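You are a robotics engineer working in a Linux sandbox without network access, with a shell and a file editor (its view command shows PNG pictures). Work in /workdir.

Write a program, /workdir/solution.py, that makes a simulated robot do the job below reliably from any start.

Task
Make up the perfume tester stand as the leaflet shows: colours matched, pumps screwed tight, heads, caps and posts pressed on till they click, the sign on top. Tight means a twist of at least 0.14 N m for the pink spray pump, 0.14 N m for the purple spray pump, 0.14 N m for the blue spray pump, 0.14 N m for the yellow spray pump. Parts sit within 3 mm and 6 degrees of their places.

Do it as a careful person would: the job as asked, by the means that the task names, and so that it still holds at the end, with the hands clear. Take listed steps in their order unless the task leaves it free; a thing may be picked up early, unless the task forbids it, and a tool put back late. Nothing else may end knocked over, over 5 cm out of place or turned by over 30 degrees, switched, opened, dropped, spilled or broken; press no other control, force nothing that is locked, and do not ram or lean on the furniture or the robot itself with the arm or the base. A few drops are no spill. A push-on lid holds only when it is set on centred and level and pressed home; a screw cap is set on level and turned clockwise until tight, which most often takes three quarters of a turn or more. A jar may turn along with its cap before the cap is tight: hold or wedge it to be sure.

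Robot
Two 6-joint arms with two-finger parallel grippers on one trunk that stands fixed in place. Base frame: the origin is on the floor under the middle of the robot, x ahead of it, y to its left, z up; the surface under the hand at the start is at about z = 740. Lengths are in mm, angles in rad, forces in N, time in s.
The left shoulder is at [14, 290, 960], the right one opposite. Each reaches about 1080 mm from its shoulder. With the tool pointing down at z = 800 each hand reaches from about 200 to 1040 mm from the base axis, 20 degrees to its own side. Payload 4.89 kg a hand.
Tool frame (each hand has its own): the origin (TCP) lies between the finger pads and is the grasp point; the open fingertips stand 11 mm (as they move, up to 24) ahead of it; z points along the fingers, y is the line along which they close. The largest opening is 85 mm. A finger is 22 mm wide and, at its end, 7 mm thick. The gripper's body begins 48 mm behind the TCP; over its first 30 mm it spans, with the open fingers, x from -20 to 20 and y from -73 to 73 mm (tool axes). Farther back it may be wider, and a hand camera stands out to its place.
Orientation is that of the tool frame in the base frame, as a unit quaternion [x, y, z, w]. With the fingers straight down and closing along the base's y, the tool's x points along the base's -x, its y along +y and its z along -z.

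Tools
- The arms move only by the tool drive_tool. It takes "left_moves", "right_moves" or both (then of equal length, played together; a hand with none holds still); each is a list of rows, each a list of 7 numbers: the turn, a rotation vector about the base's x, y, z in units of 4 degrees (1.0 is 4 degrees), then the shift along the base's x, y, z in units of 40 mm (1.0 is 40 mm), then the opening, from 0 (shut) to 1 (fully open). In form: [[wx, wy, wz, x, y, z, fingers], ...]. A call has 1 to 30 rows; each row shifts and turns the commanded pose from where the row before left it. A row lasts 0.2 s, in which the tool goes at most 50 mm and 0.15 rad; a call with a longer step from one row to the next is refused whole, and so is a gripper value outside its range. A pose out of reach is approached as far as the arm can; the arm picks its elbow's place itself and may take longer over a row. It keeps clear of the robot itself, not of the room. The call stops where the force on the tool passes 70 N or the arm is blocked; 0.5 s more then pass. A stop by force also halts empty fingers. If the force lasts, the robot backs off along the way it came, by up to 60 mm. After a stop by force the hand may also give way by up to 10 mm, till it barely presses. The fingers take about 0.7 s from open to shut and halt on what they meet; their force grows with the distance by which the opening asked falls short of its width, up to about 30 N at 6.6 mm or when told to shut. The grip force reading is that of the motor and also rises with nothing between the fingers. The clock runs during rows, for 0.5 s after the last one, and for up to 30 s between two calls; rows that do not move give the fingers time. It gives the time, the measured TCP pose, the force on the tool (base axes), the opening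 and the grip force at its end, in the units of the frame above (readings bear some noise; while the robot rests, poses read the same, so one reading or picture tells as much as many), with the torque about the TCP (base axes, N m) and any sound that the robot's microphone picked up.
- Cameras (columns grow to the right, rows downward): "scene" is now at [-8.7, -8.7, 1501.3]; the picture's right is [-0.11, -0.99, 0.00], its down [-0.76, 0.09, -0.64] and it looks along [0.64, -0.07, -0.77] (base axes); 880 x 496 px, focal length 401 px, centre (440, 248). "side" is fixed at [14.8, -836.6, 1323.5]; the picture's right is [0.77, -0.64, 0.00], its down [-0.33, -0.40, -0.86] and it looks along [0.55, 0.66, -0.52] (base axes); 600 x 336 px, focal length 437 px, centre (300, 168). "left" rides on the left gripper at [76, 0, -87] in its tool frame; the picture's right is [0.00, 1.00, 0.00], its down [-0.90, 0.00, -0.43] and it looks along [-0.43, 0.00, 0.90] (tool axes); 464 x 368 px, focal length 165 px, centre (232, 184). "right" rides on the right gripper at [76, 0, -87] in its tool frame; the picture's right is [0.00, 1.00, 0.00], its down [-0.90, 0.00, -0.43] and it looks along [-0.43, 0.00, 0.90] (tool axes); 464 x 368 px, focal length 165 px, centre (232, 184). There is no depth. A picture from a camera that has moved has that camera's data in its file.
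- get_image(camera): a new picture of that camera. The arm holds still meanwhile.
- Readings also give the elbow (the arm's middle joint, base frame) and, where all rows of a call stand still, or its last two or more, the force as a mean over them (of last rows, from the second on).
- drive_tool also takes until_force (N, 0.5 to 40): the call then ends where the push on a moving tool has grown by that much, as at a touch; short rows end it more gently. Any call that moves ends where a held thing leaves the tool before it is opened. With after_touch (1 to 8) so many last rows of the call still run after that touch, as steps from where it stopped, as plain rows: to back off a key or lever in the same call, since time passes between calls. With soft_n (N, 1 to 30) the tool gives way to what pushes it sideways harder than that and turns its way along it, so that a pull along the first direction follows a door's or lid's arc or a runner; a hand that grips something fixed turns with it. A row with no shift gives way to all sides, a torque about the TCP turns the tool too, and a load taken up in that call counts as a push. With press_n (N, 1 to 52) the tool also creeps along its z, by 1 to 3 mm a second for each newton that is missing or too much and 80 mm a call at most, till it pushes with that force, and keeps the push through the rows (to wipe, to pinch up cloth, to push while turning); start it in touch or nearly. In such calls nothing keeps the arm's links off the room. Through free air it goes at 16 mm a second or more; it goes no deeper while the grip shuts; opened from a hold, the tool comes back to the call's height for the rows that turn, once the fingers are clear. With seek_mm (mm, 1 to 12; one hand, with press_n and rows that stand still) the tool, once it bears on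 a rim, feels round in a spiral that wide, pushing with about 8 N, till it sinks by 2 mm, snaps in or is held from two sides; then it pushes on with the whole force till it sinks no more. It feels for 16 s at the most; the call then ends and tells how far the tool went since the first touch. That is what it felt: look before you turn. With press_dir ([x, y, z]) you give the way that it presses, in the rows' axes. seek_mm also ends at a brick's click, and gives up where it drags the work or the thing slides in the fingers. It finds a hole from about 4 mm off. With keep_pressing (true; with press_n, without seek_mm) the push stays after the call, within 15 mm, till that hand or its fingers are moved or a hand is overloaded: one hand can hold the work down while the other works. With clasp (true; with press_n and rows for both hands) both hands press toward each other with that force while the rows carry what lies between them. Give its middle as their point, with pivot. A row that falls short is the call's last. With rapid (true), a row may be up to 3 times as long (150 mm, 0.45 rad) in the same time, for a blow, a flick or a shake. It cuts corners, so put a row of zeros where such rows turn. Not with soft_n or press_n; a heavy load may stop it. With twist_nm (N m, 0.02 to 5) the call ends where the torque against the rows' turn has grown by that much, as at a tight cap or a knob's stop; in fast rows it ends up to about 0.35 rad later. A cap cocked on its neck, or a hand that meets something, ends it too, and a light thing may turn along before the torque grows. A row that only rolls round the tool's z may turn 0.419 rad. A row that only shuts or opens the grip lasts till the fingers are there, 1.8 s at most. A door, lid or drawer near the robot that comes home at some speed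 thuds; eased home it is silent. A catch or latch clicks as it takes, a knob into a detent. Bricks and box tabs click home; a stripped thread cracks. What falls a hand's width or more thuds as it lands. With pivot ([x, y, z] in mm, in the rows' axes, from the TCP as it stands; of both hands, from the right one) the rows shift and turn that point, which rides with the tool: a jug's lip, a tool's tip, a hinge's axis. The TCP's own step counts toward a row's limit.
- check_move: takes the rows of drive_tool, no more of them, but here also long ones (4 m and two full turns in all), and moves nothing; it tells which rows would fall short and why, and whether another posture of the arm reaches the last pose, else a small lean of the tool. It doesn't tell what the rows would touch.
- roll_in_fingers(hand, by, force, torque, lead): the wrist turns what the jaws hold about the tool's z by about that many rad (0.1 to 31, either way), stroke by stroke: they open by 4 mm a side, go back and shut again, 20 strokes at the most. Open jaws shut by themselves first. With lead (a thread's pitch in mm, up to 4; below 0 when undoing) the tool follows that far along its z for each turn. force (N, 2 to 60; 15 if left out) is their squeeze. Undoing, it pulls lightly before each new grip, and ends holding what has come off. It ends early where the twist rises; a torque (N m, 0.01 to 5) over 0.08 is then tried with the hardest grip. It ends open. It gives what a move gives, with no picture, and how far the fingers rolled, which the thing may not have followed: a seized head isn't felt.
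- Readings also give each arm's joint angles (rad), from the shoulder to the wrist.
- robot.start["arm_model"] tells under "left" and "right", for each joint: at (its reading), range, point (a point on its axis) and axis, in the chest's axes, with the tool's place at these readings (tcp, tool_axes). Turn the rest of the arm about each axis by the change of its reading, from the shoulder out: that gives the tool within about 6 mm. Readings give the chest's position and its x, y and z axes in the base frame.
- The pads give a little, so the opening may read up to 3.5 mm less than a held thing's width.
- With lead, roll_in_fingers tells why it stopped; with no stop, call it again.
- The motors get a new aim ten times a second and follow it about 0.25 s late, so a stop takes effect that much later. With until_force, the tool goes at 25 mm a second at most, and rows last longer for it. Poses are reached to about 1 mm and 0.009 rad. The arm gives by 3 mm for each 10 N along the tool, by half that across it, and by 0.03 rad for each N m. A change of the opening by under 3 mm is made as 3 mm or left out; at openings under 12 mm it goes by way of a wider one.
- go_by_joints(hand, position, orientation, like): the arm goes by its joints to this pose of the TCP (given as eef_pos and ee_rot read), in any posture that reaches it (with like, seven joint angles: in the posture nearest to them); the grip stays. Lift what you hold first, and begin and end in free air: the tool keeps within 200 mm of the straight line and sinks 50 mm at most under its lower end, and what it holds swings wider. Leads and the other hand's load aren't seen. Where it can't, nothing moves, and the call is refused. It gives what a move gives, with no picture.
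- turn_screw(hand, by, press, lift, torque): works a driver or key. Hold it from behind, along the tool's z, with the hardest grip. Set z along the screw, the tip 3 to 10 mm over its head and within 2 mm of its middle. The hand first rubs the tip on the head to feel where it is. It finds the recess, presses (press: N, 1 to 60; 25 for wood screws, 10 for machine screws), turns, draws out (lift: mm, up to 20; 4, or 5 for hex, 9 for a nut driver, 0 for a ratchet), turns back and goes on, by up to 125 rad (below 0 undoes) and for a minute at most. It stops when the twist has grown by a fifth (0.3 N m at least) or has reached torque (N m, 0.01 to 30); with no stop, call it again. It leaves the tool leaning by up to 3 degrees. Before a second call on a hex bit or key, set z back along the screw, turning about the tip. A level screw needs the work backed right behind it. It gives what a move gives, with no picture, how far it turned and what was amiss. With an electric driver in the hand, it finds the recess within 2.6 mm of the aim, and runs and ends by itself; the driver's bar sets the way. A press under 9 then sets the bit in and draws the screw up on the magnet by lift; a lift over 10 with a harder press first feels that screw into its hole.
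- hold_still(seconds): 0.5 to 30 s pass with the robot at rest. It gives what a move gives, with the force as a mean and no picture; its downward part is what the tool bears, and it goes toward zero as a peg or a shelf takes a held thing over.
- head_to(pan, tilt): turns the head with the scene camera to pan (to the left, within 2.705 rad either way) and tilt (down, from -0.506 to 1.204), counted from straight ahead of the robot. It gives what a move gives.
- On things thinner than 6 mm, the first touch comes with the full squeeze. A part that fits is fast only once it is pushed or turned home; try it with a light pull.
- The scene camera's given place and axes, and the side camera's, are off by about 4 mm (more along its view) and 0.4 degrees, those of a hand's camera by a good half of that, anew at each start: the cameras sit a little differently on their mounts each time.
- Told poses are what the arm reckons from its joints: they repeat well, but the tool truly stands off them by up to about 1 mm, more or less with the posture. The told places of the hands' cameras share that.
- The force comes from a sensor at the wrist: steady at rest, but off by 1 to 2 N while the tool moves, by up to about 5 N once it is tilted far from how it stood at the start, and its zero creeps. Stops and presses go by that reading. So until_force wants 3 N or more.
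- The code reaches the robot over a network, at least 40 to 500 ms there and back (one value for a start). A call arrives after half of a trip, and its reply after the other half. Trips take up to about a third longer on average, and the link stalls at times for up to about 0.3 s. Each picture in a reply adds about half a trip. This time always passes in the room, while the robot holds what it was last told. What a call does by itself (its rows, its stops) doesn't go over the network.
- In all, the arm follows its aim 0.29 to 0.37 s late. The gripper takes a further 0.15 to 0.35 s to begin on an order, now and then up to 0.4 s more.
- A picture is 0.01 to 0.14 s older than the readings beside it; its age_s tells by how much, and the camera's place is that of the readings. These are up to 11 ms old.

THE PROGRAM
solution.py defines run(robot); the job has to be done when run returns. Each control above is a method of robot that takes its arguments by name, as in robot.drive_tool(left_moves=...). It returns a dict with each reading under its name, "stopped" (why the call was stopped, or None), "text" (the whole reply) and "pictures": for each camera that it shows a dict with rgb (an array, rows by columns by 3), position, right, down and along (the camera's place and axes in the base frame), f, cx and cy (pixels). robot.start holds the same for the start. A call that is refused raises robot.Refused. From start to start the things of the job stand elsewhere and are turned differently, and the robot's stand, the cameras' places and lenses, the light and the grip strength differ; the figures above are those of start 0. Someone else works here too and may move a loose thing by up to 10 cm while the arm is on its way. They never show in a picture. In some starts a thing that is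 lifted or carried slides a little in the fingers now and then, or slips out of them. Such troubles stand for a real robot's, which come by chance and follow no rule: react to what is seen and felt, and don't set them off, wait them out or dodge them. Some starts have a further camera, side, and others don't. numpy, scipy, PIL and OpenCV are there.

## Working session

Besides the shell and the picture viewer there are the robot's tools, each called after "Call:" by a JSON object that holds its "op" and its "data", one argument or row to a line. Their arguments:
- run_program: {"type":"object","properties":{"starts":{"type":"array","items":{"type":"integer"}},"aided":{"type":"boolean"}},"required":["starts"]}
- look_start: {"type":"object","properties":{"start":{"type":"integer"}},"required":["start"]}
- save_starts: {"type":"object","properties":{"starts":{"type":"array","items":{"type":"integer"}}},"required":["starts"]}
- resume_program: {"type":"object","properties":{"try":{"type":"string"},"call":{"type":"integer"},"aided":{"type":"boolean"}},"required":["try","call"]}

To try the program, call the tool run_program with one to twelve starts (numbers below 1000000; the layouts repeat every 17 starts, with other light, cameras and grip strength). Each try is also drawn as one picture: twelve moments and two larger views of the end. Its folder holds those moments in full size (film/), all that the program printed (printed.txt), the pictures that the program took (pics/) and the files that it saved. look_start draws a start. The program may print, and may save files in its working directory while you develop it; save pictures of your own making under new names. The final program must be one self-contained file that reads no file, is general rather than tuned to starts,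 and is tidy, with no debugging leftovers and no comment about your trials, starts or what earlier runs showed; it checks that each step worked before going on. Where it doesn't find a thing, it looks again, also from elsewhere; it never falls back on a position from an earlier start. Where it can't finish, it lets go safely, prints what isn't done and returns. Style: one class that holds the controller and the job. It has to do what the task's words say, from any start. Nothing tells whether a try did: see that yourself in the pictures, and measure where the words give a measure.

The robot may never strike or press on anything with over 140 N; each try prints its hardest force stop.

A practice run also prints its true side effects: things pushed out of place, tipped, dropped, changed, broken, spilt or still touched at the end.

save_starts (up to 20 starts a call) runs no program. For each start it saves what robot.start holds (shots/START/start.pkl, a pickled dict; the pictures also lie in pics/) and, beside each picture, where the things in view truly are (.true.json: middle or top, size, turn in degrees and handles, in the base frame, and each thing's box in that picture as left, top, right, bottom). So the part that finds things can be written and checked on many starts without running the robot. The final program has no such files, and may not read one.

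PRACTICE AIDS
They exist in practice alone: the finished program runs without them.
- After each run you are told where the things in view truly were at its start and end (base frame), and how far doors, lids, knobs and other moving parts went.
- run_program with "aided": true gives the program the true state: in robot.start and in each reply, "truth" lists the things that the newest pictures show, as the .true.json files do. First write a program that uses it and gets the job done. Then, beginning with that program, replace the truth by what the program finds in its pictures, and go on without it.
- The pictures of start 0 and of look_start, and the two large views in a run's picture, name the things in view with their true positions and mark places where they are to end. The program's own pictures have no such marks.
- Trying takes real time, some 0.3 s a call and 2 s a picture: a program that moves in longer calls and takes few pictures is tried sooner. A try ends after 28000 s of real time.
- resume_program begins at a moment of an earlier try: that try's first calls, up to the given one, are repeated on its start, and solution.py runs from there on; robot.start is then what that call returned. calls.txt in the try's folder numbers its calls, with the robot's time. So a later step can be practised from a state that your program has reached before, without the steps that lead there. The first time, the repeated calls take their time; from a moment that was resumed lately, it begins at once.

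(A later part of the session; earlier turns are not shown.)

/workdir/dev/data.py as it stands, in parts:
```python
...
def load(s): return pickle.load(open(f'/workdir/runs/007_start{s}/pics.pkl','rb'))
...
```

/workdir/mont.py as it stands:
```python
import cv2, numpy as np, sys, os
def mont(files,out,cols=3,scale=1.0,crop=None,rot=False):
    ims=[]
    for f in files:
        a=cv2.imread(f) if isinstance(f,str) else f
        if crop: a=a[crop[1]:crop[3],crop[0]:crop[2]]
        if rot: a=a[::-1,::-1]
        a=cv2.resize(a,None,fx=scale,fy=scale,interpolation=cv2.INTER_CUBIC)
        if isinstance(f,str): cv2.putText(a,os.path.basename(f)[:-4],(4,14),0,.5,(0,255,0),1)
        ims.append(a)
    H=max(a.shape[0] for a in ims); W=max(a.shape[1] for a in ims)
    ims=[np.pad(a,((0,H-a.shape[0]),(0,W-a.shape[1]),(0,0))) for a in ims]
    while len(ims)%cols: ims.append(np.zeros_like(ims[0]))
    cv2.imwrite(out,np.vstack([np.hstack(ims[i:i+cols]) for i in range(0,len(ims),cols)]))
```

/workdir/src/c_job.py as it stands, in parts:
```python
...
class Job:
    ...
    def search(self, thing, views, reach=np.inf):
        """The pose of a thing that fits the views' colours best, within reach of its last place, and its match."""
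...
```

```bash
cd /workdir && cat src/d_dev.py; ls dev; cat dev/inject.py dev/flip.py dev/skip.py; cat dev/body.py; cat lg.py
```

```text
import time as _time, traceback as _tb, pickle as _pk, os as _os, re as _re
np.set_printoptions(precision=2, suppress=True, linewidth=250)
def _s(a):
    if isinstance(a, Record):
        if hasattr(a, 'hold'): return f"plan({a.part.name} {a.hand.name} {'' if a.direct else 'RELAY '}cost={a.cost:.1f} w={a.hold.width} lean={np.degrees(np.arctan2(-a.hold.tool[0,2],-a.hold.tool[2,2])):.0f} at={_s(a.grasp)})"
        if hasattr(a, 'rgb'): return f"v{getattr(a,'n','')}"
        return getattr(a, 'name', 'rec')
    if isinstance(a, np.ndarray) and a.shape == (4, 4): return f"{a[:3,3]}z{a[:3,2]}y{np.degrees(np.arctan2(-a[0,1],a[1,1])):.1f}"
    if isinstance(a, np.ndarray): return str(a) if a.size < 12 else f"arr{a.shape}"
    if isinstance(a, (list, tuple)): return '[' + ','.join(_s(b) for b in a[:6]) + (f'..{len(a)}' if len(a) > 6 else '') + ']'
    if isinstance(a, float): return f"{a:.2f}"
    return str(a)
_L = Record(depth=0, n=0, calls=0, f=None, job=None, views=[])
def _log(*a):
    print(f"{_L.job.reading['time_s']:6.1f} #{_L.calls}", ' ' * _L.depth + ' '.join(str(b) for b in a), file=_L.f, flush=True)
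class _Robot:
    def __init__(s, r): s.r = r; s.start = r.start; s.Refused = r.Refused
    def __getattr__(s, name):
        def call(**k):
            r = getattr(s.r, name)(**k); _L.calls += 1
            if name not in ('get_image', 'check_move'):
                h = k.get('hand') or ('left' if 'left_moves' in k else 'right'); rows = k.get(h + '_moves', [])
                known = ('time_s', 'left_', 'right_', 'chest', 'head pan')
                t = [l for l in r['text'].split('\n') if l and not l.startswith(known)]
                _log('>', name[:5], h[0], len(rows), {a: b for a, b in k.items() if 'moves' not in a and a != 'hand'} or '', r[h + '_eef_pos'], 'F', r[h + '_ft_force'], 'Tz', r[h + '_wrist_torque'][2], 'w', r[h + '_gripper_width'], r[h + '_finger_force'], t or '')
            elif r.get('truth'): _L.truth = r['truth']
            return r
        return call
def _overlay(v, items, name):
    a = cv2.resize(v.rgb[..., ::-1].copy(), None, fx=2, fy=2, interpolation=cv2.INTER_CUBIC)
    for sh, T in items:
        C = inv(v.frame) @ T; e = edges_in(v, sh, C)
        for q in (pixel_of(v, placed(C, e[:, 0])) + .5) * 2 - .5: cv2.circle(a, tuple(int(u) for u in np.round(q)), 0, (0, 255, 0), -1)
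    cv2.imwrite(name, a, [cv2.IMWRITE_JPEG_QUALITY, 88])
def _flush(job):
    for v, held in _L.views[-1:]:
        if v.hand:
            w = copy.copy(v); wipe(w); items = [(t.shape, t.frame) for t in job.around()]
            if held and v.hand.held is held: items.append((held.shape, v.tool @ v.hand.load))
            for it in items: draw(w, *it)
            _overlay(w, items, f'v/{v.n:03d}.jpg')
    _L.views = []
def _trace(name, after=None, quiet=False):
    f = getattr(Job, name)
    def g(self, *a, **k):
        t = _time.process_time(); pre = after(self, a, None, None) if after else None
        if not quiet: _log(name, ' '.join(_s(b) for b in a))
        _L.depth += 1
        try: r = f(self, *a, **k)
        except Exception as e:
            _L.depth -= 1; _log('!!', name, repr(e)); raise
        _L.depth -= 1
        if quiet: _log(name, ' '.join(_s(b) for b in a), '->', _s(r), after(self, a, r, pre) if after else '', f'{_time.process_time()-t:.1f}s')
        return r
    setattr(Job, name, g)
def _d(A, B): s, w = step_between(A, B); return f"d{s} r{np.degrees(w)}"
for _n in ('get_bearings', 'locate', 'fetch', 'insert', 'release', 'press', 'screw', 'advance', 'recover', 'park', 'from_above', 'set_down', 'lose', 'shove', 'spot_fallen'):
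    if hasattr(Job, _n): _trace(_n)
for _n in ('search', 'push', 'lower', 'sight', 'plan_shove'):
    if hasattr(Job, _n): _trace(_n, quiet=True)
def _fr(s, a, r, pre): return a[0].frame if pre is None else _d(pre, a[0].frame) + ' ' + _s(a[0].frame)
_trace('measure', _fr, True); _trace('examine', _fr, True)
def _wrap(name, text):
    f = getattr(Job, name)
    def g(self, *a, **k):
        r = f(self, *a, **k); _log(name, text(self, a, r)); return r
    setattr(Job, name, g)
_wrap('best_fit', lambda s, a, r: f"{a[0].name} {_s(a[1])} sup {r.support:.2f} col {r.colour:.2f} {_d(a[2][0][0], r.frame)}")
_fit_body = fit_body
def fit_body(views, things, spread, pivot):
    r = _fit_body(views, things, spread, pivot)
    if things and spread[0] == 0.6: _log('below', things[0].name, f'sup {r[1]:.2f}')
    return r
_wrap('sight_seat', lambda s, a, r: f"{a[1].name} {(r - s.seat_of(a[1]))[:3, 3]}")
_wrap('inspect', lambda s, a, r: f"{a[0].name} {r[1]} h {s.proud(a[0]):.2f}")
_trace('calibrate', lambda s, a, r, pre: 0 if pre is None else f"{_d(np.eye(4), a[0].twist)} sag {a[0].sag:.2f} {_s(s.stand.frame)}", True)
_look, _drive = Job.look, Job.drive
def _look2(self, hand=None):
    v = _look(self, hand); v.n = _L.n; _L.n += 1; _log('look', v.n)
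    _L.views.append((v, hand and hand.held))
    _pk.dump(dict(png=cv2.imencode('.png', v.rgb)[1], told=v.told, frame=v.frame, focal=v.focal, centre=v.centre, hand=hand and hand.name, tool=hand and v.tool, width=hand and self.width(hand), held=hand and hand.held and [t is hand.held for t in self.things].index(True), load=hand and hand.load, grey=np.median(self.greys[hand.name if hand else 'scene'] or [np.full(3, 90.0)], 0), things=[(t.kind, t.colour, t.frame, t.known, t.mounted) for t in self.things], truth=getattr(_L, 'truth', None)), open(f'v/{v.n:03d}.pkl', 'wb'))
    return v
def _drive2(self, *a, **k):
    _flush(self); return _drive(self, *a, **k)
Job.look, Job.drive = _look2, _drive2
def run(robot):
    _os.makedirs('v', exist_ok=True); _L.f = open('log.txt', 'w'); t0 = _time.time()
    job = _L.job = Job(_Robot(robot))
    try: job.run()
    except Exception: _log(_tb.format_exc()); print(_tb.format_exc()[-600:])
    _log('END real', round(_time.time() - t0), 'cpu', round(_time.process_time()))
__pycache__
basic.py
body.py
chk.py
circles.py
clicks.py
crop.py
data.py
dims.py
endexp.py
ends.py
ends2.py
exp.py
flip.py
gaps.py
held.py
hollow.py
inject.py
layouts.py
mk2.py
mkstates.py
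mock.py
plan2d.py
reloc.py
replay.py
rolls.py
rv.py
show.py
simplan.py
simway.py
skip.py
slides.py
state0.pkl
state1.pkl
state10.pkl
state11.pkl
state12.pkl
state13.pkl
state14.pkl
state15.pkl
state16.pkl
state2.pkl
state3.pkl
state4.pkl
state5.pkl
state6.pkl
state7.pkl
state8.pkl
state9.pkl
stress.py
stress2.py
sup.py
t1.py
t10.py
t11.py
t12.py
t13.py
t14.py
t15.py
t2.py
t3.py
t4.py
t5.py
t6.py
t7.py
t8.py
t9.py
taps.py
tr.py
vis.py
why.py
why2.py
_rng = np.random.default_rng()
_cross0, _drive3, _locate0 = Job.cross, Job.drive, Job.locate
KINDS = ('head', 'cap', 'post', 'sign'); TRIES = 16
_D = open('drops.txt', 'w')
def _note(*a):
    _log('DROP', *a); print(*a, file=_D, flush=True)
def _cross(self, hand, target):
    global CARRY
    CARRY = int(15 if not hand.held or hand.held.kind in ('sign', 'post') or getattr(hand.held, 'dropped', 0) else _rng.choice([15, 26]))
    return _cross0(self, hand, target)
def _drive4(self, hand, *T, **k):
    part = hand.held
    if not (part and len(T) > 3 and not getattr(part, 'dropped', 0) and part.kind in KINDS):
        return _drive3(self, hand, *T, **k)
    part.dropped = 1; _flush(self)
    P, F = [hand.aim] + list(T), [hand.aim]
    for A, B in zip(P, P[1:]):
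        d, w = step_between(A, B); n = int(np.ceil(max(norm(d) / k['pace'], norm(w) / .14, 1e-3))); F += [nudged(A, d * u, w * u) for u in np.arange(1, n + 1) / n]
    at = int(_rng.integers(1, len(F) - 1)); F = F[:at + 4]; rows = []; wide = min(1, (self.width(hand) + 14) / 85)
    for i, (A, B) in enumerate(zip(F, F[1:])):
        d, w = step_between(A, B); rows.append(np.r_[np.degrees(w) / 4, d / 40, wide * (i >= at)].tolist())
    while rows:
        n = len(rows) % 30 or 30
        self.reading = self.robot.drive_tool(**{hand.name + '_moves': rows[:n]}); rows = rows[n:]
    G = F[min(at + 1, len(F) - 1)] @ hand.load; part.fell = placed(G, part.shape.middle)[0]
    part.note = f"{part.name} pace {k['pace']} at {at} {part.fell.round()} low {bottom_of(part.shape, G) - TABLE:.0f} inland {self.inland(part.fell):.0f} up {G[2,2]:.2f}"
    hand.aim = self.tool(hand); self.put(part, hand.aim @ hand.load); self.lose(part); hand.held = None; hand.opening = round(wide * 85)
    raise RuntimeError('let go on purpose')
def _locate(self, thing):
    note = thing.__dict__.pop('note', None)
    try: _locate0(self, thing)
    except RuntimeError as e:
        _note(note or thing.name, 'NOT FOUND', e); thing.misses = getattr(thing, 'misses', 0) + 1
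        if "isn't found" in str(e):
            order = list(SEATING)
            for t in self.undone():
                if t is thing or (t.colour and t.colour == thing.colour) or (thing.kind == 'post' and t.kind == 'sign'): t.done = True
            self.gone = getattr(self, 'gone', []) + [thing]
        raise
    if note:
        m = placed(thing.frame, thing.shape.middle)[0]
        _note(note, '->', m.round(), 'moved', round(norm((m - thing.fell)[:2])), 'z', thing.frame[:3, 2].round(2), 'mounted' * thing.mounted)
        P = placed(thing.frame, thing.shape.skin); S = placed(self.stand.frame, self.stand.shape.skin); d, i = cKDTree(S[:, :2]).query(P[:, :2]); k = d.argmin()
        if thing.kind != 'sign' and not thing.mounted and 10 < d[k] < 130 and _rng.random() < .6:
            shift = np.r_[S[i[k], :2] - P[k, :2], 0]; Q = P[::20] + shift * np.linspace(0, 1, 12)[:, None, None]
            if self.cloud([thing, self.stand]).query(Q)[0].min() > 8:
                self.ways_out = lambda part: [shift]; _note(thing.name, 'to the wall', shift.round())
                try: self.shove(thing)
                finally: del self.ways_out
_holder0 = Job.holder
Job.holder = lambda self, part: _holder0(self, part) or any(part is t for t in getattr(self, 'gone', []))
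Job.cross, Job.drive, Job.locate = _cross, _drive4, _locate
KINDS = ('head', 'cap')
_gb0, _ex0 = Job.get_bearings, Job.examine
def _gb(self, shift):
    _gb0(self, shift)
    for t in self.undone():
        if t.kind in ('post', 'sign'): t.done = True
def _ex(self, part):
    r = _ex0(self, part)
    if r and part.kind in KINDS and abs(part.frame[2, 2]) < .5 and _rng.random() < .5:
        part.frame = part.frame @ pose(2 * part.shape.middle[0]) @ DOWN; _note(part.name, 'guess reversed')
    return r
Job.get_bearings, Job.examine = _gb, _ex
KINDS = ('post', 'sign')
_gb0 = Job.get_bearings
def _gb(self, shift):
    _gb0(self, shift)
    for t in self.undone():
        if t.kind not in KINDS: t.done = True
Job.get_bearings = _gb
def _run(self):
    rng = np.random.default_rng(); R = self.robot.r; out = []
    for h in self.hands: self.park(h)
    for h in self.hands:
        n = 40000
        T = pose(rng.uniform((330, -450, 765), (620, 550, 980), (n, 3)) * (1, h.side, 1)) @ spun(rng.uniform(-2, 2, n))
        T = T @ pose(turn=np.outer(np.pi + rng.choice([-1, 1], n) * rng.uniform(.3, 1.57, n), (0, 1, 0)))
        flip = T[:, 0, 2] < 0
        T[flip, :3, :3] = spun(np.pi)[:3, :3] @ T[flip, :3, :3]
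        T = T[:4000]; A, ok = arm_angles(h.arm, T); J = arm_chain(h.arm, A)[1]
        near = np.hypot(J[:, 4, 0], J[:, 4, 1] * 0.5) < 330
        good = np.flatnonzero(np.isfinite(self.strain(h, T)) & near)[:450]
        a0 = arm_angles(h.arm, h.aim[None])[0][0]
        for i in good:
            far = nudged(T[i], (220, 0, 60)); a1 = arm_angles(h.arm, far[None])[0][0]
            W = [h.aim] + list(arm_chain(h.arm, np.linspace(a0, a1, 7)[1:])[0]) + [far, T[i]]
            rows = [np.r_[np.degrees(w) / 4, d / 40, 1].tolist() for d, w in (step_between(a, b) for a, b in zip(W, W[1:]))]
            try: t = R.check_move(**{h.name + '_moves': rows})['text']
            except Exception as e: t = repr(e)
            out.append((h.side, T[i], A[i], J[i], t))
    _pk.dump(out, open('body.pkl', 'wb'))
Job.run = _run
import sys,re
# lg.py run from to [drop-regex]
run,a,b=sys.argv[1],int(sys.argv[2]),int(sys.argv[3]); drop=sys.argv[4] if len(sys.argv)>4 else '^$'; keep=sys.argv[5] if len(sys.argv)>5 else '.'
for l in open(f'/workdir/runs/{run}/log.txt'):
    m=re.match(r'\s*[\d.]+ #(\d+)\s+(.*)',l)
    if not m:
        print(l.rstrip()); continue
    if not a<=int(m[1])<=b: continue
    t=m[2]
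    t=re.sub(r'"(left|right) joints allow[^"]*"(, )?','',t).replace(' []','')
    t=re.sub(r'stopped in row (\d+) \(\w+ hand\): the force on the tool changed by as much as was asked[^\'"]*',r'TOUCH\1',t)
    t=re.sub(r'z\[ ?-?0\. +-?0\. +-?1\. *\]','',t); t=re.sub(r' +',' ',t).replace('[ ','[').replace(' ]',']'); t=re.sub(r' \d+\.\ds$','',t)
    t=re.sub(r"'stops so far[^']*'(, )?",'',t).replace(' []','').replace("'s line, as far along as the tool got",'')
    t=t.replace("'until_force': ",'uf').replace('> drive','>'); t=re.sub(r' Tz -?0\.0\d?','',t); t=re.sub(r'(\d)\.(?=[ \]])',r'\1',t); t=re.sub(r'\[v\d+,v\d+,[^\]]*\]','[vs]',t)
    if re.search(drop,t) or not re.search(keep,t): continue
    print(m[1],t[:230])
```

```bash
cd /workdir && export OMP_NUM_THREADS=1 && cat > /tmp/body_an.py <<'E'
import pickle, numpy as np, collections, re
np.set_printoptions(precision=2, suppress=True, linewidth=200)
D=pickle.load(open('runs/025_start195/body.pkl','rb'))
print(len(D))
c=collections.Counter(re.sub(r'[-\d.]+','#',d[4])[:260] for d in D)
for k,v in c.most_common(12): print(v,repr(k))
E
python /tmp/body_an.py
```

```text
894
816 'every row is in reach'
18 "right hand would fall short: row # (row #: the arm would meet the robot's body; short by # mm and # rad; no clear posture reaches the last pose from here; it does with the tool turned by [#, #, #] rad about the base axes)"
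9 "left hand would fall short: row # (row #: the arm would meet the robot's body; short by # mm and # rad; no clear posture reaches the last pose from here; it does with the tool turned by [#, #, #] rad about the base axes)"
9 "right hand would fall short: row #, #, # (row #: the arm would meet the robot's body; short by # mm and # rad; another posture of the arm reaches the last pose)"
8 "left hand would fall short: row #, #, # (row #: the arm would meet the robot's body; short by # mm and # rad; no clear posture reaches the last pose from here; it does with the tool turned by [#, #, #] rad about the base axes)"
7 "left hand would fall short: row #, #, # (row #: the arm would meet the robot's body; short by # mm and # rad; another posture of the arm reaches the last pose)"
7 "right hand would fall short: row #, #, # (row #: the arm would meet the robot's body; short by # mm and # rad; no clear posture reaches the last pose from here; it does with the tool turned by [#, #, #] rad about the base axes)"
7 "right hand would fall short: row #, #, #, # (row #: the arm would meet the robot's body; short by # mm and # rad; another posture of the arm reaches the last pose)"
3 "right hand would fall short: row #, #, #, # (row #: the arm would meet the robot's body; short by # mm and # rad; no clear posture reaches the last pose from here; it does with the tool turned by [#, #, #] rad about the base axes)"
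2 "left hand would fall short: row #, #, #, # (row #: the arm would meet the robot's body; short by # mm and # rad; no clear posture reaches the last pose from here; it does with the tool turned by [#, #, #] rad about the base axes)"
2 "right hand would fall short: row # (row #: the arm would meet the robot's body; short by # mm and # rad; another posture of the arm reaches the last pose)"
1 'left hand would fall short: row # (row #: joint # at its end (# is at the shoulder); short by # mm and # rad; another posture of the arm reaches the last pose)'
```

```bash
cd /workdir && export OMP_NUM_THREADS=1 && cat > /tmp/body_an.py <<'E'
import pickle, numpy as np, collections, re
np.set_printoptions(precision=2, suppress=True, linewidth=200)
D=pickle.load(open('runs/025_start195/body.pkl','rb'))
rows=[]
for s,T,A,J,t in D:
    m=re.search(r'fall short: row ([\d, ]+) \(',t)
    r=[int(x) for x in m[1].split(',')] if m else []
    short=re.search(r'short by ([\d.]+)',t)
    bad = bool(r) and r[0]==8 and 'body' in t
    amb = bool(r) and r[0]!=8
    rows.append((s,T,A,J,bad,amb,r,float(short[1]) if short else 0))
print(collections.Counter(tuple(r[6]) for r in rows))
for s,T,A,J,bad,amb,r,sh in rows:
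    if bad: print(s, T[:3,3].round(), T[:3,2].round(2), 'J2',J[2].round(),'J3',J[3].round(),'J4',J[4].round(), A.round(2), sh)
import matplotlib
E
python /tmp/body_an.py
```

```text
Counter({(): 816, (6, 7, 8): 33, (8,): 29, (5, 6, 7, 8): 13, (6,): 2, (6, 7): 1})
1 [543. 125. 873.] [ 0.78  0.55 -0.3 ] J2 [ 286.  217. 1257.] J3 [377. 140. 884.] J4 [294.  43. 884.] [0.71 0.8  2.04 3.51 2.75 0.86] 94.0
1 [522.  72. 789.] [ 0.78  0.54 -0.33] J2 [ 295.  165. 1205.] J3 [362.  96. 826.] J4 [270.   8. 825.] [ 0.81  0.95  1.94  3.33  2.77 -2.03] 207.0
1 [392. 178. 768.] [ 0.77  0.18 -0.61] J2 [ 315.  209. 1226.] J3 [223. 283. 853.] J4 [144. 183. 853.] [0.67 0.89 2.55 4.13 2.24 0.65] 40.0
1 [462.  96. 778.] [ 0.86 -0.02 -0.5 ] J2 [ 330.  203. 1206.] J3 [284. 238. 818.] J4 [207. 137. 818.] [ 0.66  0.95  2.34  4.24  2.11 -2.79] 11.0
1 [407. 157. 818.] [ 0.91  0.19 -0.37] J2 [ 305.  173. 1205.] J3 [234. 242. 825.] J4 [145. 151. 825.] [0.77 0.96 2.44 4.36 2.45 0.5 ] 67.0
1 [461. 313. 777.] [ 0.74  0.47 -0.48] J2 [ 399.  293. 1182.] J3 [261. 342. 819.] J4 [218. 222. 819.] [ 0.34  1.02  2.51  4.37  2.33 -2.6 ] 4.0
1 [435. 198. 951.] [ 0.79  0.53 -0.32] J2 [ 187.  295. 1346.] J3 [270. 218. 971.] J4 [184. 124. 971.] [0.74 0.43 2.42 3.46 2.75 0.92] 81.0
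1 [465. 416. 928.] [ 0.65  0.74 -0.16] J2 [ 355.  356. 1259.] J3 [301. 366. 871.] J4 [277. 242. 871.] [ 0.19  0.79  2.49  4.55  2.59 -2.88] 86.0
1 [402. 226. 924.] [ 0.64  0.62 -0.45] J2 [ 131.  348. 1373.] J3 [ 258.  236. 1019.] J4 [ 173.  141. 1019.] [0.72 0.24 2.46 2.84 2.67 1.41] 221.0
-1 [459. -35. 890.] [ 0.9  -0.38 -0.22] J2 [ 237. -164. 1249.] J3 [302. -74. 873.] J4 [200.   0. 873.] [0.94 0.82 2.03 3.63 2.83 0.77] 105.0
-1 [ 533. -134.  885.] [ 0.75 -0.5  -0.44] J2 [ 253. -256. 1302.] J3 [ 365. -166.  937.] J4 [286. -67. 937.] [ 0.68  0.64  2.13  3.33  2.6  -2.21] 10.0
-1 [ 422. -273.  845.] [ 0.75 -0.57 -0.34] J2 [ 316. -237. 1246.] J3 [ 251. -282.  862.] J4 [ 179. -177.  862.] [ 0.6   0.83  2.51  4.06  2.68 -2.34] 47.0
-1 [ 428. -149.  876.] [ 0.95 -0.2  -0.25] J2 [ 288. -192. 1237.] J3 [ 256. -222.  847.] J4 [ 169. -130.  847.] [0.76 0.86 2.39 4.39 2.49 0.36] 24.0
-1 [ 523. -132.  931.] [ 0.91 -0.38 -0.13] J2 [ 294. -213. 1248.] J3 [ 362. -155.  866.] J4 [280. -58. 866.] [ 0.7   0.83  2.09  4.2   2.65 -2.89] 34.0
-1 [345. -12. 798.] [ 0.34  0.83 -0.44] J2 [ 402. -299. 1181.] J3 [ 245. -352.  826.] J4 [ 205. -231.  826.] [0.32 1.02 2.56 4.5  0.83 2.67] 14.0
-1 [442. -37. 951.] [ 0.71 -0.45 -0.54] J2 [ 148. -294. 1356.] J3 [ 309.  -85. 1066.] J4 [ 209.   -7. 1066.] [ 0.92  0.37  2.03  2.55  2.57 -1.75] 64.0
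-1 [ 477. -177.  900.] [ 0.68 -0.59 -0.43] J2 [ 209. -286. 1335.] J3 [ 321. -192.  971.] J4 [239. -95. 971.] [ 0.7   0.49  2.27  3.09  2.67 -1.93] 191.0
-1 [ 512. -171.  798.] [ 0.72 -0.55 -0.41] J2 [ 310. -218. 1238.] J3 [ 345. -191.  849.] J4 [268. -90. 849.] [0.66 0.86 2.17 3.55 2.65 0.99] 50.0
-1 [ 514. -101.  852.] [ 0.81 -0.49 -0.33] J2 [ 277. -199. 1251.] J3 [ 348. -130.  872.] J4 [260. -39. 872.] [ 0.77  0.82  2.07  3.52  2.72 -2.25] 78.0
-1 [536.  15. 845.] [ 0.65 -0.55 -0.53] J2 [ 244. -199. 1273.] J3 [409. -12. 970.] J4 [313.  72. 970.] [0.85 0.74 1.71 2.48 2.58 1.53] 228.0
-1 [ 442. -507.  869.] [ 0.33 -0.9  -0.29] J2 [ 373. -417. 1248.] J3 [ 295. -416.  864.] J4 [ 296. -289.  864.] [-0.01  0.83  2.51  4.21  2.67  0.65] 174.0
-1 [ 491. -399.  790.] [ 0.48 -0.8  -0.35] J2 [ 400. -329. 1198.] J3 [ 329. -347.  813.] J4 [ 298. -223.  813.] [ 0.24  0.98  2.35  4.    2.68 -2.29] 81.0
-1 [ 506. -200.  903.] [ 0.89 -0.44 -0.13] J2 [ 324. -226. 1231.] J3 [ 342. -213.  840.] J4 [ 269. -109.  840.] [ 0.61  0.88  2.2   4.38  2.63 -2.9 ] 57.0
-1 [ 428. -324.  970.] [ 0.67 -0.72 -0.2 ] J2 [ 236. -314. 1332.] J3 [ 271. -293.  942.] J4 [ 209. -183.  942.] [ 0.51  0.5   2.53  3.9   2.83 -2.46] 143.0
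-1 [ 363. -116.  790.] [ 0.85  0.03 -0.53] J2 [ 289. -170. 1217.] J3 [ 205. -259.  844.] J4 [ 113. -171.  844.] [0.81 0.92 2.54 4.3  2.21 0.48] 74.0
-1 [ 400. -207.  978.] [ 0.91 -0.38 -0.18] J2 [ 214. -260. 1322.] J3 [ 239. -236.  932.] J4 [ 150. -145.  932.] [ 0.77  0.55  2.5   4.19  2.7  -2.74] 54.0
-1 [ 530. -146.  785.] [ 0.69 -0.59 -0.41] J2 [ 310. -209. 1232.] J3 [ 371. -160.  847.] J4 [291. -61. 847.] [0.68 0.88 2.06 3.33 2.68 1.15] 197.0
-1 [524.  12. 933.] [ 0.79 -0.37 -0.48] J2 [ 210. -235. 1312.] J3 [ 370.  -48. 1006.] J4 [ 273.   34. 1006.] [0.86 0.6  1.87 2.92 2.58 1.05] 21.0
-1 [ 450. -294.  865.] [ 0.74 -0.61 -0.28] J2 [ 333. -256. 1241.] J3 [ 278. -288.  854.] J4 [ 215. -177.  854.] [ 0.52  0.85  2.46  4.2   2.68 -2.51] 71.0Traceback (most recent call last):
  File "/tmp/body_an.py", line 15, in <module>
    import matplotlib
ModuleNotFoundError: No module named 'matplotlib'
```

```bash
cd /workdir && export OMP_NUM_THREADS=1 && cat > /tmp/body_an.py <<'E'
import pickle, numpy as np, collections, re, itertools
np.set_printoptions(precision=2, suppress=True, linewidth=200)
D=pickle.load(open('runs/025_start195/body.pkl','rb'))
X=[];Y=[]
for s,T,A,J,t in D:
    m=re.search(r'fall short: row ([\d, ]+) \(',t)
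    r=[int(x) for x in m[1].split(',')] if m else []
    if r and r[0]!=8: 
        y=2
    else: y=int(bool(r))
    X.append((s,T,A,J));Y.append(y)
Y=np.array(Y); A=np.array([x[2] for x in X]); J=np.array([x[3]*[1,x[0],1] for x in X]); T=np.array([x[1] for x in X]); S=np.array([x[0] for x in X])
for y in (0,1,2):
    print(y,(Y==y).sum(),'a4',np.percentile(A[Y==y,4],[0,10,50,90,99,100]),'a2',np.percentile(A[Y==y,2],[0,10,50,90,99,100]),'J4x',np.percentile(J[Y==y,4,0],[0,10,50,90,100]))
# grid on a4
for lo in np.arange(0.2,3,0.1):
    m=(A[:,4]>=lo)&(A[:,4]<lo+.1)
    print(f'{lo:.1f}',[(Y[m]==y).sum() for y in (0,1,2)])
m=(Y>0)&(A[:,4]<2.5)
for i in np.flatnonzero(m): print(Y[i],S[i],A[i],J[i,3].round(),J[i,4].round(),T[i,:3,3].round())
m=(Y==0)&((A[:,2]>2.45)|(np.hypot(J[:,4,0],J[:,4,1])<260))
print('ok ones')
for i in np.flatnonzero(m)[:60]: print(Y[i],S[i],A[i],J[i,3].round(),J[i,4].round(),T[i,:3,3].round())
E
python /tmp/body_an.py
```

```text
0 816 a4 [0.07 1.13 1.95 2.44 2.67 2.79] a2 [1.49 1.84 2.22 2.5  2.55 2.56] J4x [122.43 206.6  271.88 314.09 328.8 ]
1 29 a4 [0.83 2.23 2.65 2.75 2.83 2.83] a2 [1.71 2.01 2.35 2.53 2.56 2.56] J4x [113.   149.2  218.49 294.63 313.42]
2 49 a4 [1.66 2.42 2.72 2.82 2.87 2.87] a2 [1.62 1.92 2.3  2.52 2.55 2.55] J4x [113.21 164.92 249.07 307.69 321.57]
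0.2 [np.int64(0), np.int64(0), np.int64(0)]
0.3 [np.int64(1), np.int64(0), np.int64(0)]
0.4 [np.int64(0), np.int64(0), np.int64(0)]
0.5 [np.int64(6), np.int64(0), np.int64(0)]
0.6 [np.int64(3), np.int64(0), np.int64(0)]
0.7 [np.int64(11), np.int64(0), np.int64(0)]
0.8 [np.int64(12), np.int64(1), np.int64(0)]
0.9 [np.int64(16), np.int64(0), np.int64(0)]
1.0 [np.int64(25), np.int64(0), np.int64(0)]
1.1 [np.int64(29), np.int64(0), np.int64(0)]
1.2 [np.int64(44), np.int64(0), np.int64(0)]
1.3 [np.int64(40), np.int64(0), np.int64(0)]
1.4 [np.int64(25), np.int64(0), np.int64(0)]
1.5 [np.int64(21), np.int64(0), np.int64(0)]
1.6 [np.int64(21), np.int64(0), np.int64(2)]
1.7 [np.int64(39), np.int64(0), np.int64(2)]
1.8 [np.int64(69), np.int64(0), np.int64(1)]
1.9 [np.int64(86), np.int64(0), np.int64(0)]
2.0 [np.int64(79), np.int64(0), np.int64(0)]
2.1 [np.int64(71), np.int64(1), np.int64(0)]
2.2 [np.int64(55), np.int64(2), np.int64(0)]
2.3 [np.int64(58), np.int64(1), np.int64(0)]
2.4 [np.int64(52), np.int64(2), np.int64(0)]
2.5 [np.int64(29), np.int64(4), np.int64(3)]
2.6 [np.int64(15), np.int64(11), np.int64(11)]
2.7 [np.int64(8), np.int64(5), np.int64(20)]
2.8 [np.int64(0), np.int64(2), np.int64(10)]
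2.9 [np.int64(0), np.int64(0), np.int64(0)]
1 1 [0.67 0.89 2.55 4.13 2.24 0.65] [223. 283. 853.] [144. 183. 853.] [392. 178. 768.]
2 1 [ 0.72  0.21  2.23  2.87  1.7  -2.87] [ 311.  190. 1076.] [ 227.   95. 1076.] [391.  -8. 899.]
1 1 [ 0.66  0.95  2.34  4.24  2.11 -2.79] [284. 238. 818.] [207. 137. 818.] [462.  96. 778.]
1 1 [0.77 0.96 2.44 4.36 2.45 0.5 ] [234. 242. 825.] [145. 151. 825.] [407. 157. 818.]
2 1 [ 0.75  0.1   2.16  2.76  1.68 -2.94] [ 309.  178. 1133.] [ 222.   85. 1133.] [389. -34. 970.]
1 1 [ 0.34  1.02  2.51  4.37  2.33 -2.6 ] [261. 342. 819.] [218. 222. 819.] [461. 313. 777.]
1 -1 [0.76 0.86 2.39 4.39 2.49 0.36] [256. 222. 847.] [169. 130. 847.] [ 428. -149.  876.]
1 -1 [0.32 1.02 2.56 4.5  0.83 2.67] [245. 352. 826.] [205. 231. 826.] [345. -12. 798.]
2 -1 [ 0.64  0.13  2.47  3.29  1.77 -2.91] [ 263.  260. 1047.] [ 187.  158. 1047.] [400. -60. 929.]
2 -1 [ 0.74  0.48  2.01  2.82  1.66 -2.89] [ 377.  123. 1027.] [ 292.   29. 1027.] [434.  71. 831.]
2 -1 [ 0.77  0.01  2.52  3.33  1.83 -2.9 ] [ 221.  255. 1064.] [ 133.  164. 1064.] [347. -44. 972.]
1 -1 [0.81 0.92 2.54 4.3  2.21 0.48] [205. 259. 844.] [113. 171. 844.] [ 363. -116.  790.]
ok ones
0 1 [ 0.81  0.07  2.23  2.46  1.88 -2.05] [ 277.  184. 1122.] [ 186.   96. 1122.] [332.  50. 909.]
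0 1 [ 0.7   0.38  2.32  3.59  2.31 -2.64] [ 303.  206. 1000.] [ 221.  109. 1000.] [480. 103. 966.]
0 1 [0.9  0.39 1.9  1.61 2.52 2.35] [ 338.   59. 1095.] [ 238.  -20. 1095.] [386. 111. 923.]
0 1 [0.35 0.5  2.55 3.47 0.81 2.14] [283. 332. 942.] [240. 213. 942.] [336.   0. 823.]
0 1 [ 0.86  0.41  1.99  2.44  2.56 -1.63] [ 339.   87. 1064.] [ 243.    4. 1064.] [466.  56. 935.]
0 1 [0.83 0.63 2.06 3.78 1.85 0.14] [338. 102. 951.] [244.  17. 951.] [ 464. -125.  932.]
0 1 [0.28 0.45 2.49 3.49 2.16 0.73] [310. 342. 958.] [276. 220. 958.] [496. 297. 839.]
0 1 [ 0.29  0.41  2.51  2.85  2.48 -1.49] [303. 341. 968.] [267. 219. 968.] [407. 377. 813.]
0 1 [ 0.88  0.35  2.11  2.92  2.25 -2.23] [ 304.  111. 1053.] [ 206.   31. 1053.] [433.  -6. 928.]
0 1 [0.08 0.1  2.5  2.91 2.08 0.99] [ 304.  394. 1047.] [ 294.  267. 1047.] [462. 372. 875.]
0 1 [0.82 0.31 2.41 3.38 1.97 0.46] [ 254.  202. 1008.] [ 161.  115. 1008.] [378.  22. 895.]
0 1 [ 0.79  0.47  2.18  1.78  2.5  -0.6 ] [320. 148. 994.] [230.  59. 994.] [335. 228. 824.]
0 1 [-0.02 -0.05  2.49  2.9   1.2  -0.62] [ 293.  418. 1087.] [ 295.  291. 1087.] [488. 207. 931.]
0 1 [ 0.8   0.53  2.14  3.28  2.   -2.6 ] [329. 133. 979.] [238.  45. 979.] [456. -34. 857.]
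0 1 [0.94 0.63 2.08 3.59 2.43 0.56] [301.  82. 946.] [198.   6. 946.] [456. -35. 923.]
0 1 [-0.02 -0.18  2.49  2.35  2.46  1.53] [ 273.  416. 1112.] [ 275.  289. 1112.] [377. 479. 963.]
0 1 [0.84 0.02 2.21 2.52 1.85 0.75] [ 267.  180. 1144.] [ 173.   95. 1144.] [332.  19. 950.]
0 1 [0.8  0.52 2.08 3.41 1.72 0.14] [340. 118. 991.] [249.  30. 991.] [ 442. -119.  896.]
0 1 [0.84 0.54 2.28 3.34 1.83 0.43] [282. 161. 951.] [188.  77. 951.] [370. -32. 797.]
0 1 [ 0.22  0.35  2.51  3.38  0.6  -0.97] [305. 357. 983.] [277. 233. 983.] [383.   4. 914.]
0 1 [ 0.08 -0.13  2.49  2.81  1.72  0.31] [ 281.  396. 1103.] [ 272.  270. 1103.] [469. 292. 932.]
0 1 [0.84 0.42 2.02 2.06 2.49 2.04] [ 340.   97. 1048.] [ 245.   12. 1048.] [414. 112. 874.]
0 1 [0.73 0.7  2.25 4.   1.88 0.17] [316. 181. 899.] [231.  87. 899.] [466. -26. 871.]
0 1 [ 0.56  0.1   2.46  2.61  2.13 -1.68] [ 275.  277. 1056.] [ 208.  170. 1056.] [370. 219. 857.]
0 1 [0.73 0.3  2.22 3.34 1.67 0.09] [ 320.  178. 1048.] [ 235.   83. 1048.] [433. -63. 958.]
0 1 [-0.18 -0.31  2.54  2.48  1.25 -0.89] [ 237.  445. 1124.] [ 260.  320. 1124.] [425. 272. 927.]
0 1 [ 0.81  0.31  2.35  3.07  1.77 -2.72] [ 269.  188. 1019.] [ 177.  101. 1019.] [342.  -2. 844.]
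0 1 [ 0.8   0.84  2.23  3.95  2.38 -2.6 ] [295. 169. 851.] [204.  81. 851.] [464.  66. 821.]
0 1 [0.75 0.25 2.38 3.2  2.25 0.78] [ 271.  212. 1031.] [ 184.  120. 1031.] [424. 104. 927.]
0 1 [0.81 0.49 2.26 2.94 1.9  1.03] [296. 161. 971.] [204.  73. 971.] [359.  25. 766.]
0 1 [0.79 0.48 2.27 2.76 2.5  1.55] [297. 170. 976.] [207.  81. 976.] [417. 145. 833.]
0 1 [ 0.71  0.79  2.53  3.98  2.53 -2.33] [232. 263. 872.] [149. 167. 872.] [402. 210. 823.]
0 1 [0.66 0.14 2.35 3.   1.92 0.54] [ 290.  232. 1070.] [ 212.  132. 1070.] [420.  74. 920.]
0 1 [ 0.24  0.38  2.5   3.15  1.8  -2.47] [312. 352. 977.] [282. 229. 977.] [451. 244. 778.]
0 1 [0.92 0.26 2.03 2.05 2.44 1.88] [ 298.   93. 1112.] [ 196.   17. 1112.] [380.  81. 936.]
0 1 [0.84 0.08 2.06 2.22 2.02 1.37] [ 297.  144. 1174.] [ 202.   59. 1174.] [360.  40. 966.]
0 1 [ 0.41  0.3   2.46  3.67  0.79 -0.51] [ 306.  306. 1001.] [ 256.  190. 1001.] [369. -45. 973.]
0 1 [ 0.84  0.14  2.17  2.42  2.02 -1.82] [ 287.  156. 1118.] [ 192.   71. 1118.] [353.  50. 913.]
0 1 [ 0.71  0.84  2.28  4.57  1.49 -0.01] [303. 204. 850.] [221. 107. 850.] [399. -72. 919.]
0 1 [ 0.18 -0.19  2.45  2.36  1.2  -1.32] [ 277.  373. 1127.] [ 254.  248. 1127.] [357. 140. 911.]
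0 1 [0.26 0.54 2.52 3.79 1.13 2.7 ] [301. 348. 934.] [268. 225. 934.] [455.  67. 840.]
0 1 [ 0.78  0.09  2.55  3.09  2.26 -2.22] [ 216.  255. 1040.] [ 127.  165. 1040.] [357. 154. 915.]
0 1 [0.17 0.78 2.45 3.75 0.78 2.25] [318. 368. 872.] [297. 243. 872.] [436.  44. 775.]
0 1 [0.82 0.65 2.09 3.61 2.08 0.39] [335. 114. 938.] [242.  27. 938.] [483. -57. 878.]
0 1 [ 0.22 -0.07  2.48  2.77  1.15 -0.82] [ 285.  364. 1091.] [ 258.  240. 1091.] [404. 106. 920.]
0 1 [ 0.18  0.54  2.48  2.81  2.58 -1.32] [319. 365. 935.] [296. 240. 935.] [402. 429. 788.]
0 1 [0.9  0.26 1.81 1.59 2.26 2.26] [ 338.   61. 1184.] [ 239.  -18. 1184.] [361.  75. 971.]
0 1 [0.86 0.54 2.11 2.28 2.56 2.01] [317. 111. 978.] [221.  28. 978.] [403. 126. 817.]
0 1 [ 0.75  0.92  2.24  4.4   1.32 -0.09] [298. 190. 824.] [212.  97. 824.] [ 357. -121.  842.]
0 1 [ 0.8   0.37  2.33  2.79  1.97 -1.81] [ 279.  184. 1003.] [ 188.   96. 1003.] [341.  75. 791.]
0 1 [0.83 0.6  2.21 1.89 2.6  2.57] [302. 144. 939.] [209.  58. 939.] [336. 227. 784.]
0 1 [0.02 0.16 2.53 2.95 2.14 1.12] [ 299.  408. 1026.] [ 296.  281. 1026.] [447. 408. 853.]
0 1 [0.74 0.57 2.17 2.42 2.48 1.96] [338. 154. 960.] [252.  61. 960.] [418. 169. 788.]
0 1 [0.27 0.23 2.49 2.69 2.17 1.62] [ 305.  346. 1016.] [ 271.  223. 1016.] [398. 330. 813.]
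0 1 [ 0.79  0.34  2.51  3.41  2.24 -2.37] [235. 233. 986.] [145. 144. 986.] [382. 117. 880.]
0 1 [0.81 0.75 2.43 4.39 2.46 0.28] [243. 216. 880.] [151. 129. 880.] [410. 128. 919.]
0 1 [ 0.26  0.49  2.45  3.23  0.8  -1.17] [326. 343. 950.] [294. 220. 950.] [391.  20. 812.]
0 1 [-0.09 -0.43  2.5   2.23  1.87 -2.1 ] [ 227.  427. 1161.] [ 238.  301. 1161.] [369. 384. 950.]
0 1 [-0.51 -0.5   2.52  2.03  1.    1.6 ] [ 194.  487. 1165.] [ 256.  376. 1165.] [410. 311. 963.]
0 1 [ 0.51  0.58  2.49  3.81  1.38 -0.21] [284. 288. 925.] [223. 177. 925.] [405.  22. 817.]
```

```bash
cd /workdir && cat dev/endexp.py dev/ends2.py; cat dev/replay.py; cat dev/simplan.py | head -60; cp -r src /tmp/src_v7
```

```text
def _ends(self, part, tag):
    middle, axis = placed(part.frame, part.shape.middle)[0], part.frame[:3, 2]
    stations = pose(middle + UP * 50) @ spun(np.arctan2(axis[1], axis[0])) @ spins(2) @ pitched(150)
    V = self.sweep(self.hands[int(middle[1] < -50)], stations)
    _log('ENDS', tag, part.name, [v.n for v in V], part.frame.ravel().tolist())
def _one(self, part):
    _ends(self, part, 'up')
    sp = Job.spare_places
    def lying(p):
        return np.array([f for _ in range(2) for f in sp(self, p) if abs(f[2, 2]) < .5][:16])
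    self.spare_places = lying
    plan = self.plan([(part, part.frame)], False)
    if not plan: return
    self.fetch(plan); self.plan = lambda *a: None
    try: self.set_down(plan.hand)
    finally: del self.plan
    before = part.frame.copy()
    if self.examine(part):
        wrong = part.frame[:3, 2] @ before[:3, 2] < 0
        if wrong: part.frame = part.frame @ pose(2 * part.shape.middle[0]) @ DOWN
        _ends(self, part, f'wrong={wrong} dot={part.frame[:3, 2] @ before[:3, 2]:.2f}')
def _run(self):
    self.get_bearings(0)
    for part in self.all_of('head') + self.all_of('cap'):
        if part.known: self.attempt(part.name, _one, self, part)
        for h in self.hands:
            if h.held: self.release(h)
Job.run = _run
import sys; sys.path[:0]=['/workdir/dev']
from replay import *
from mont import mont
def cases(run):
    job=newjob(run); out=[]
    for m in re.finditer(r'ENDS (up|wrong=\w+ dot=\S+) (\w+) (head|cap) \[([^\]]*)\] (\[.*\])',open(f'/workdir/runs/{run}/log.txt').read()):
        ns=eval(f'[{m[4]}]'); F=np.array(eval(m[5])).reshape(4,4); V=[]
        if not ns: out.append((run,m[1],m[2],m[3],None,None,None)); continue
        for n in ns:
            d=raw(run,n); h=next(h for h in job.hands if h.name==d['hand']); h.twist=inv(d['told'])@d['frame']; job.greys[h.name]=[d['grey']]*9; V.append(mk(job,d))
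        for t,(k,c_,G,kn,mm) in zip(job.things,d['things']): t.frame,t.known,t.mounted=G,kn,mm
        part=job.thing(m[3],m[2]); job.compose(V,[part]); R=F@pose(2*part.shape.middle[0])@DOWN
        fits=[job.best_fit(part,V,[(G,FLAT,0)]) for G in (F,R)]
        one=[[job.best_fit(part,[v],[(G,FLAT,0)]).merit for G in (F,R)] for v in V]
        ims=[]
        for v in V:
            ctr=placed(F,part.shape.middle); q=pixel_of(v,placed(inv(v.frame),ctr))[0]; zoom=24/(part.shape.corners[:,0].max()*v.focal/norm(v.frame[:3,3]-ctr[0]))
            ims.append(cv2.warpAffine(v.rgb[...,::-1].copy(),np.array([[zoom,0,40-zoom*q[0]],[0,zoom,45-zoom*q[1]]]),(80,90),flags=cv2.INTER_CUBIC))
        im=np.hstack(ims+[np.zeros((90,80,3),np.uint8)]*(2-len(ims))+[np.full((90,4,3),255,np.uint8)])
        out.append((run,m[1],m[2],m[3],fits[0].merit-fits[1].merit,[round(a-b,2) for a,b in one],im,fits[0].support))
    return out
if __name__=='__main__':
    import multiprocessing as mp
    with mp.Pool(2) as p: R=sum(p.map(cases,[os.path.basename(r) for r in sorted(glob.glob('/workdir/runs/024_*'))]),[])
    ims=[]
    for k in ('head','cap'):
        for up in (1,0):
            A=[r for r in R if r[3]==k and (r[1]=='up')==up]; print(k,'up' if up else 'lying',len(A),'no view',sum(r[4] is None for r in A),'examine wrong',sum('True' in r[1] for r in A))
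            A=sorted([r for r in A if r[4] is not None],key=lambda r:r[4]); print('  ',[round(float(r[4]),2) for r in A]); print('   sum',sorted((round(float(sum(r[5])),2),len(r[5])) for r in A))
            for r in A[:8 if up else 24]:
                cv2.putText(r[6],f'{r[4]:.2f} {r[0][-3:]} {r[7]:.2f}',(2,11),0,.4,(0,255,0),1); ims.append(r[6])
    mont(ims,'/workdir/view/a.png',8)
import sys,pickle,re,time,glob,os; sys.path[:0]=['/workdir','/workdir/src','/workdir/dev']
from data import *
from c_job import *
import c_job
def raw(run,n): return pickle.load(open(f'/workdir/runs/{run}/v/{n:03d}.pkl','rb'))
def mk(job,d):
    rgb=cv2.imdecode(d['png'],1); hand=next((h for h in job.hands if h.name==d['hand']),None)
    v=Record(rgb=rgb,size=np.array(rgb.shape[1::-1]),told=d['told'],frame=d['told'],focal=d['focal'],centre=d['centre'],hand_depth=np.full(rgb.shape[:2],np.inf,'f4'),hand=hand,tool=d['tool'],d=Record(**d))
    wipe(v)
    if hand:
        job.align(v); draw(v,gripper(round(d['width'])),d['tool']); v.hand_depth=v.depth
    g=table_colour(v); G=job.greys.setdefault(d['hand'] or 'scene',[])
    if g is not None: G.append(g)
    sort_colours(v,np.median(G,0) if G else np.full(3,90.))
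    return v
def newjob(run):
    s=int(run.split('start')[1]); f=f'/workdir/shots/{s}/start.pkl'
    return Job(Record(start=pickle.load(open(f if os.path.exists(f) else '/workdir/shots/0/start.pkl','rb')),Refused=KeyError))
def groups(run):
    G=[[]]
    for l in open(f'/workdir/runs/{run}/log.txt'):
        m=re.search(r'look (\d+)',l)
        if m: G[-1].append(int(m[1]))
        elif re.search('search the (leaflet|stand)| calibrate ',l) and G[-1]:
            G.append([])
            if len(G)==5: break
    return G[:4]
def bearings(run,stop=False):
    job=newjob(run); G=groups(run); job.views=[]
    def nxt(*a):
        V=[mk(job,raw(run,n)) for n in G.pop(0)]; job.views+=V; return V
    job.park=lambda h:None; job.look=lambda h=None:nxt()[0]; job.survey=nxt; job.sweep=nxt
    if stop: job.spot_missing=lambda views,*a:setattr(job,'used',views)
    job.get_bearings(); return job
def truth_of(views):
    T={}
    for v in views:
        for t in v.d.truth or []:
            if key_of(t['name']): T.setdefault(key_of(t['name']),true_pose(t))
    return T
def report(job):
    T=truth_of(job.views); bad=[]; E=[]
    for t in job.things:
        if t.frame is None or not t.known: bad.append(t.name+' none'); continue
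        if t.kind=='post':
            if abs(t.frame[2,3]-765.5)>2: bad.append(f'post {t.frame[:3,3].round()}')
        F=T.get((t.kind,t.colour))
        if F is None: continue
        e=norm(F[:3,3]-t.frame[:3,3]); a=np.degrees(np.arccos(np.clip(F[:3,2]@t.frame[:3,2],-1,1))); E.append(e)
        if t.kind=='bottle': a=abs((np.degrees(np.arctan2(*(F[:3,:3].T@t.frame[:3,0])[1::-1]))+45)%90-45)
        if e>5 or a>10: bad.append(f'{t.name} {e:.0f}mm {a:.0f}d')
    return f'med {np.median(E):.1f} n={len(E)}',bad
RUNS=['008_start0']+[f'010_start{s}' for s in range(1,13)]
def one(run):
    t=time.process_time(); job=bearings(run); return run,*report(job),f'{time.process_time()-t:.0f}s'
if __name__=='__main__':
    import multiprocessing as mp
    with mp.Pool(2) as p:
        for r in p.imap(one,sys.argv[1:] or RUNS): print(*r,flush=True)
import sys; sys.path[:0]=['/workdir/dev']
from replay import *
def state(s):
    job=newjob(f'start{s}'); d=pickle.load(open(f'/workdir/dev/state{s}.pkl','rb'))
    for t,(k,c,F,kn) in zip(job.things,d['things']): t.frame,t.known=F,kn
    job.pockets=d['pockets']; job.border=ConvexHull(job.cloud().data[1:,:2]).equations
    return job
def lean(p): T=p.hold.tool; return round(np.degrees(np.arctan2(-T[0,2],-T[2,2])))
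def sim(s):
    job=state(s); out={}; t0=time.process_time()
    for t in job.undone():
        if not t.known: t.done=True; out.setdefault('unk',[]).append(t.name)
    job.travel=lambda h,T:None; job.look=lambda h:None; job.measure_load=lambda *a,**k:True; job.drive=lambda *a,**k:False
    while parts:=job.due():
        job.daring=min(p.tries for p in parts)/2
        part,plan=job.choose(parts); o=out.setdefault(part.kind[:2],[]); part.tries+=1
        if not plan: o.append(f'NONE({part.name}{part.frame[:2,3].round()})'); part.done=True; continue
        h=plan.hand; h.held=plan.part; h.load=inv(plan.hold.tool); h.origin=plan.grasp@h.load; plan.part.known=False; h.opening=0
        for k in job.hands: k.parked=k is not h
        job.reading[h.name+'_gripper_width']=plan.hold.width-.9
        seat=job.goal_for(h,job.seat_of(part)) if plan.direct else None
        tag='' if seat is not None else 'R' if plan.part is part else f'M({plan.part.name})'
        o.append(f"{tag}{h.name[0]}{plan.cost:.0f}/{lean(plan)}"+('T' if plan.hold.width<5 else '')+(f'~{np.degrees(np.arcsin(plan.grasp[2,1])):.0f}' if abs(plan.grasp[2,1])>.1 else ''))
        if seat is None: job.set_down(h); o[-1]+='' if norm(plan.part.frame-h.origin)>1 else 'BACK'
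        else: h.held=None; part.frame,part.mounted,part.known,part.done=job.seat_of(part),True,True,True
    return s,' | '.join(k+': '+' '.join(o) for k,o in out.items()),f'{time.process_time()-t0:.0f}s'
if __name__=='__main__':
    import multiprocessing as mp
    with mp.Pool(2) as p:
        for r in p.imap(sim,[int(a) for a in sys.argv[1:]] or range(13)): print(*r,flush=True)
```

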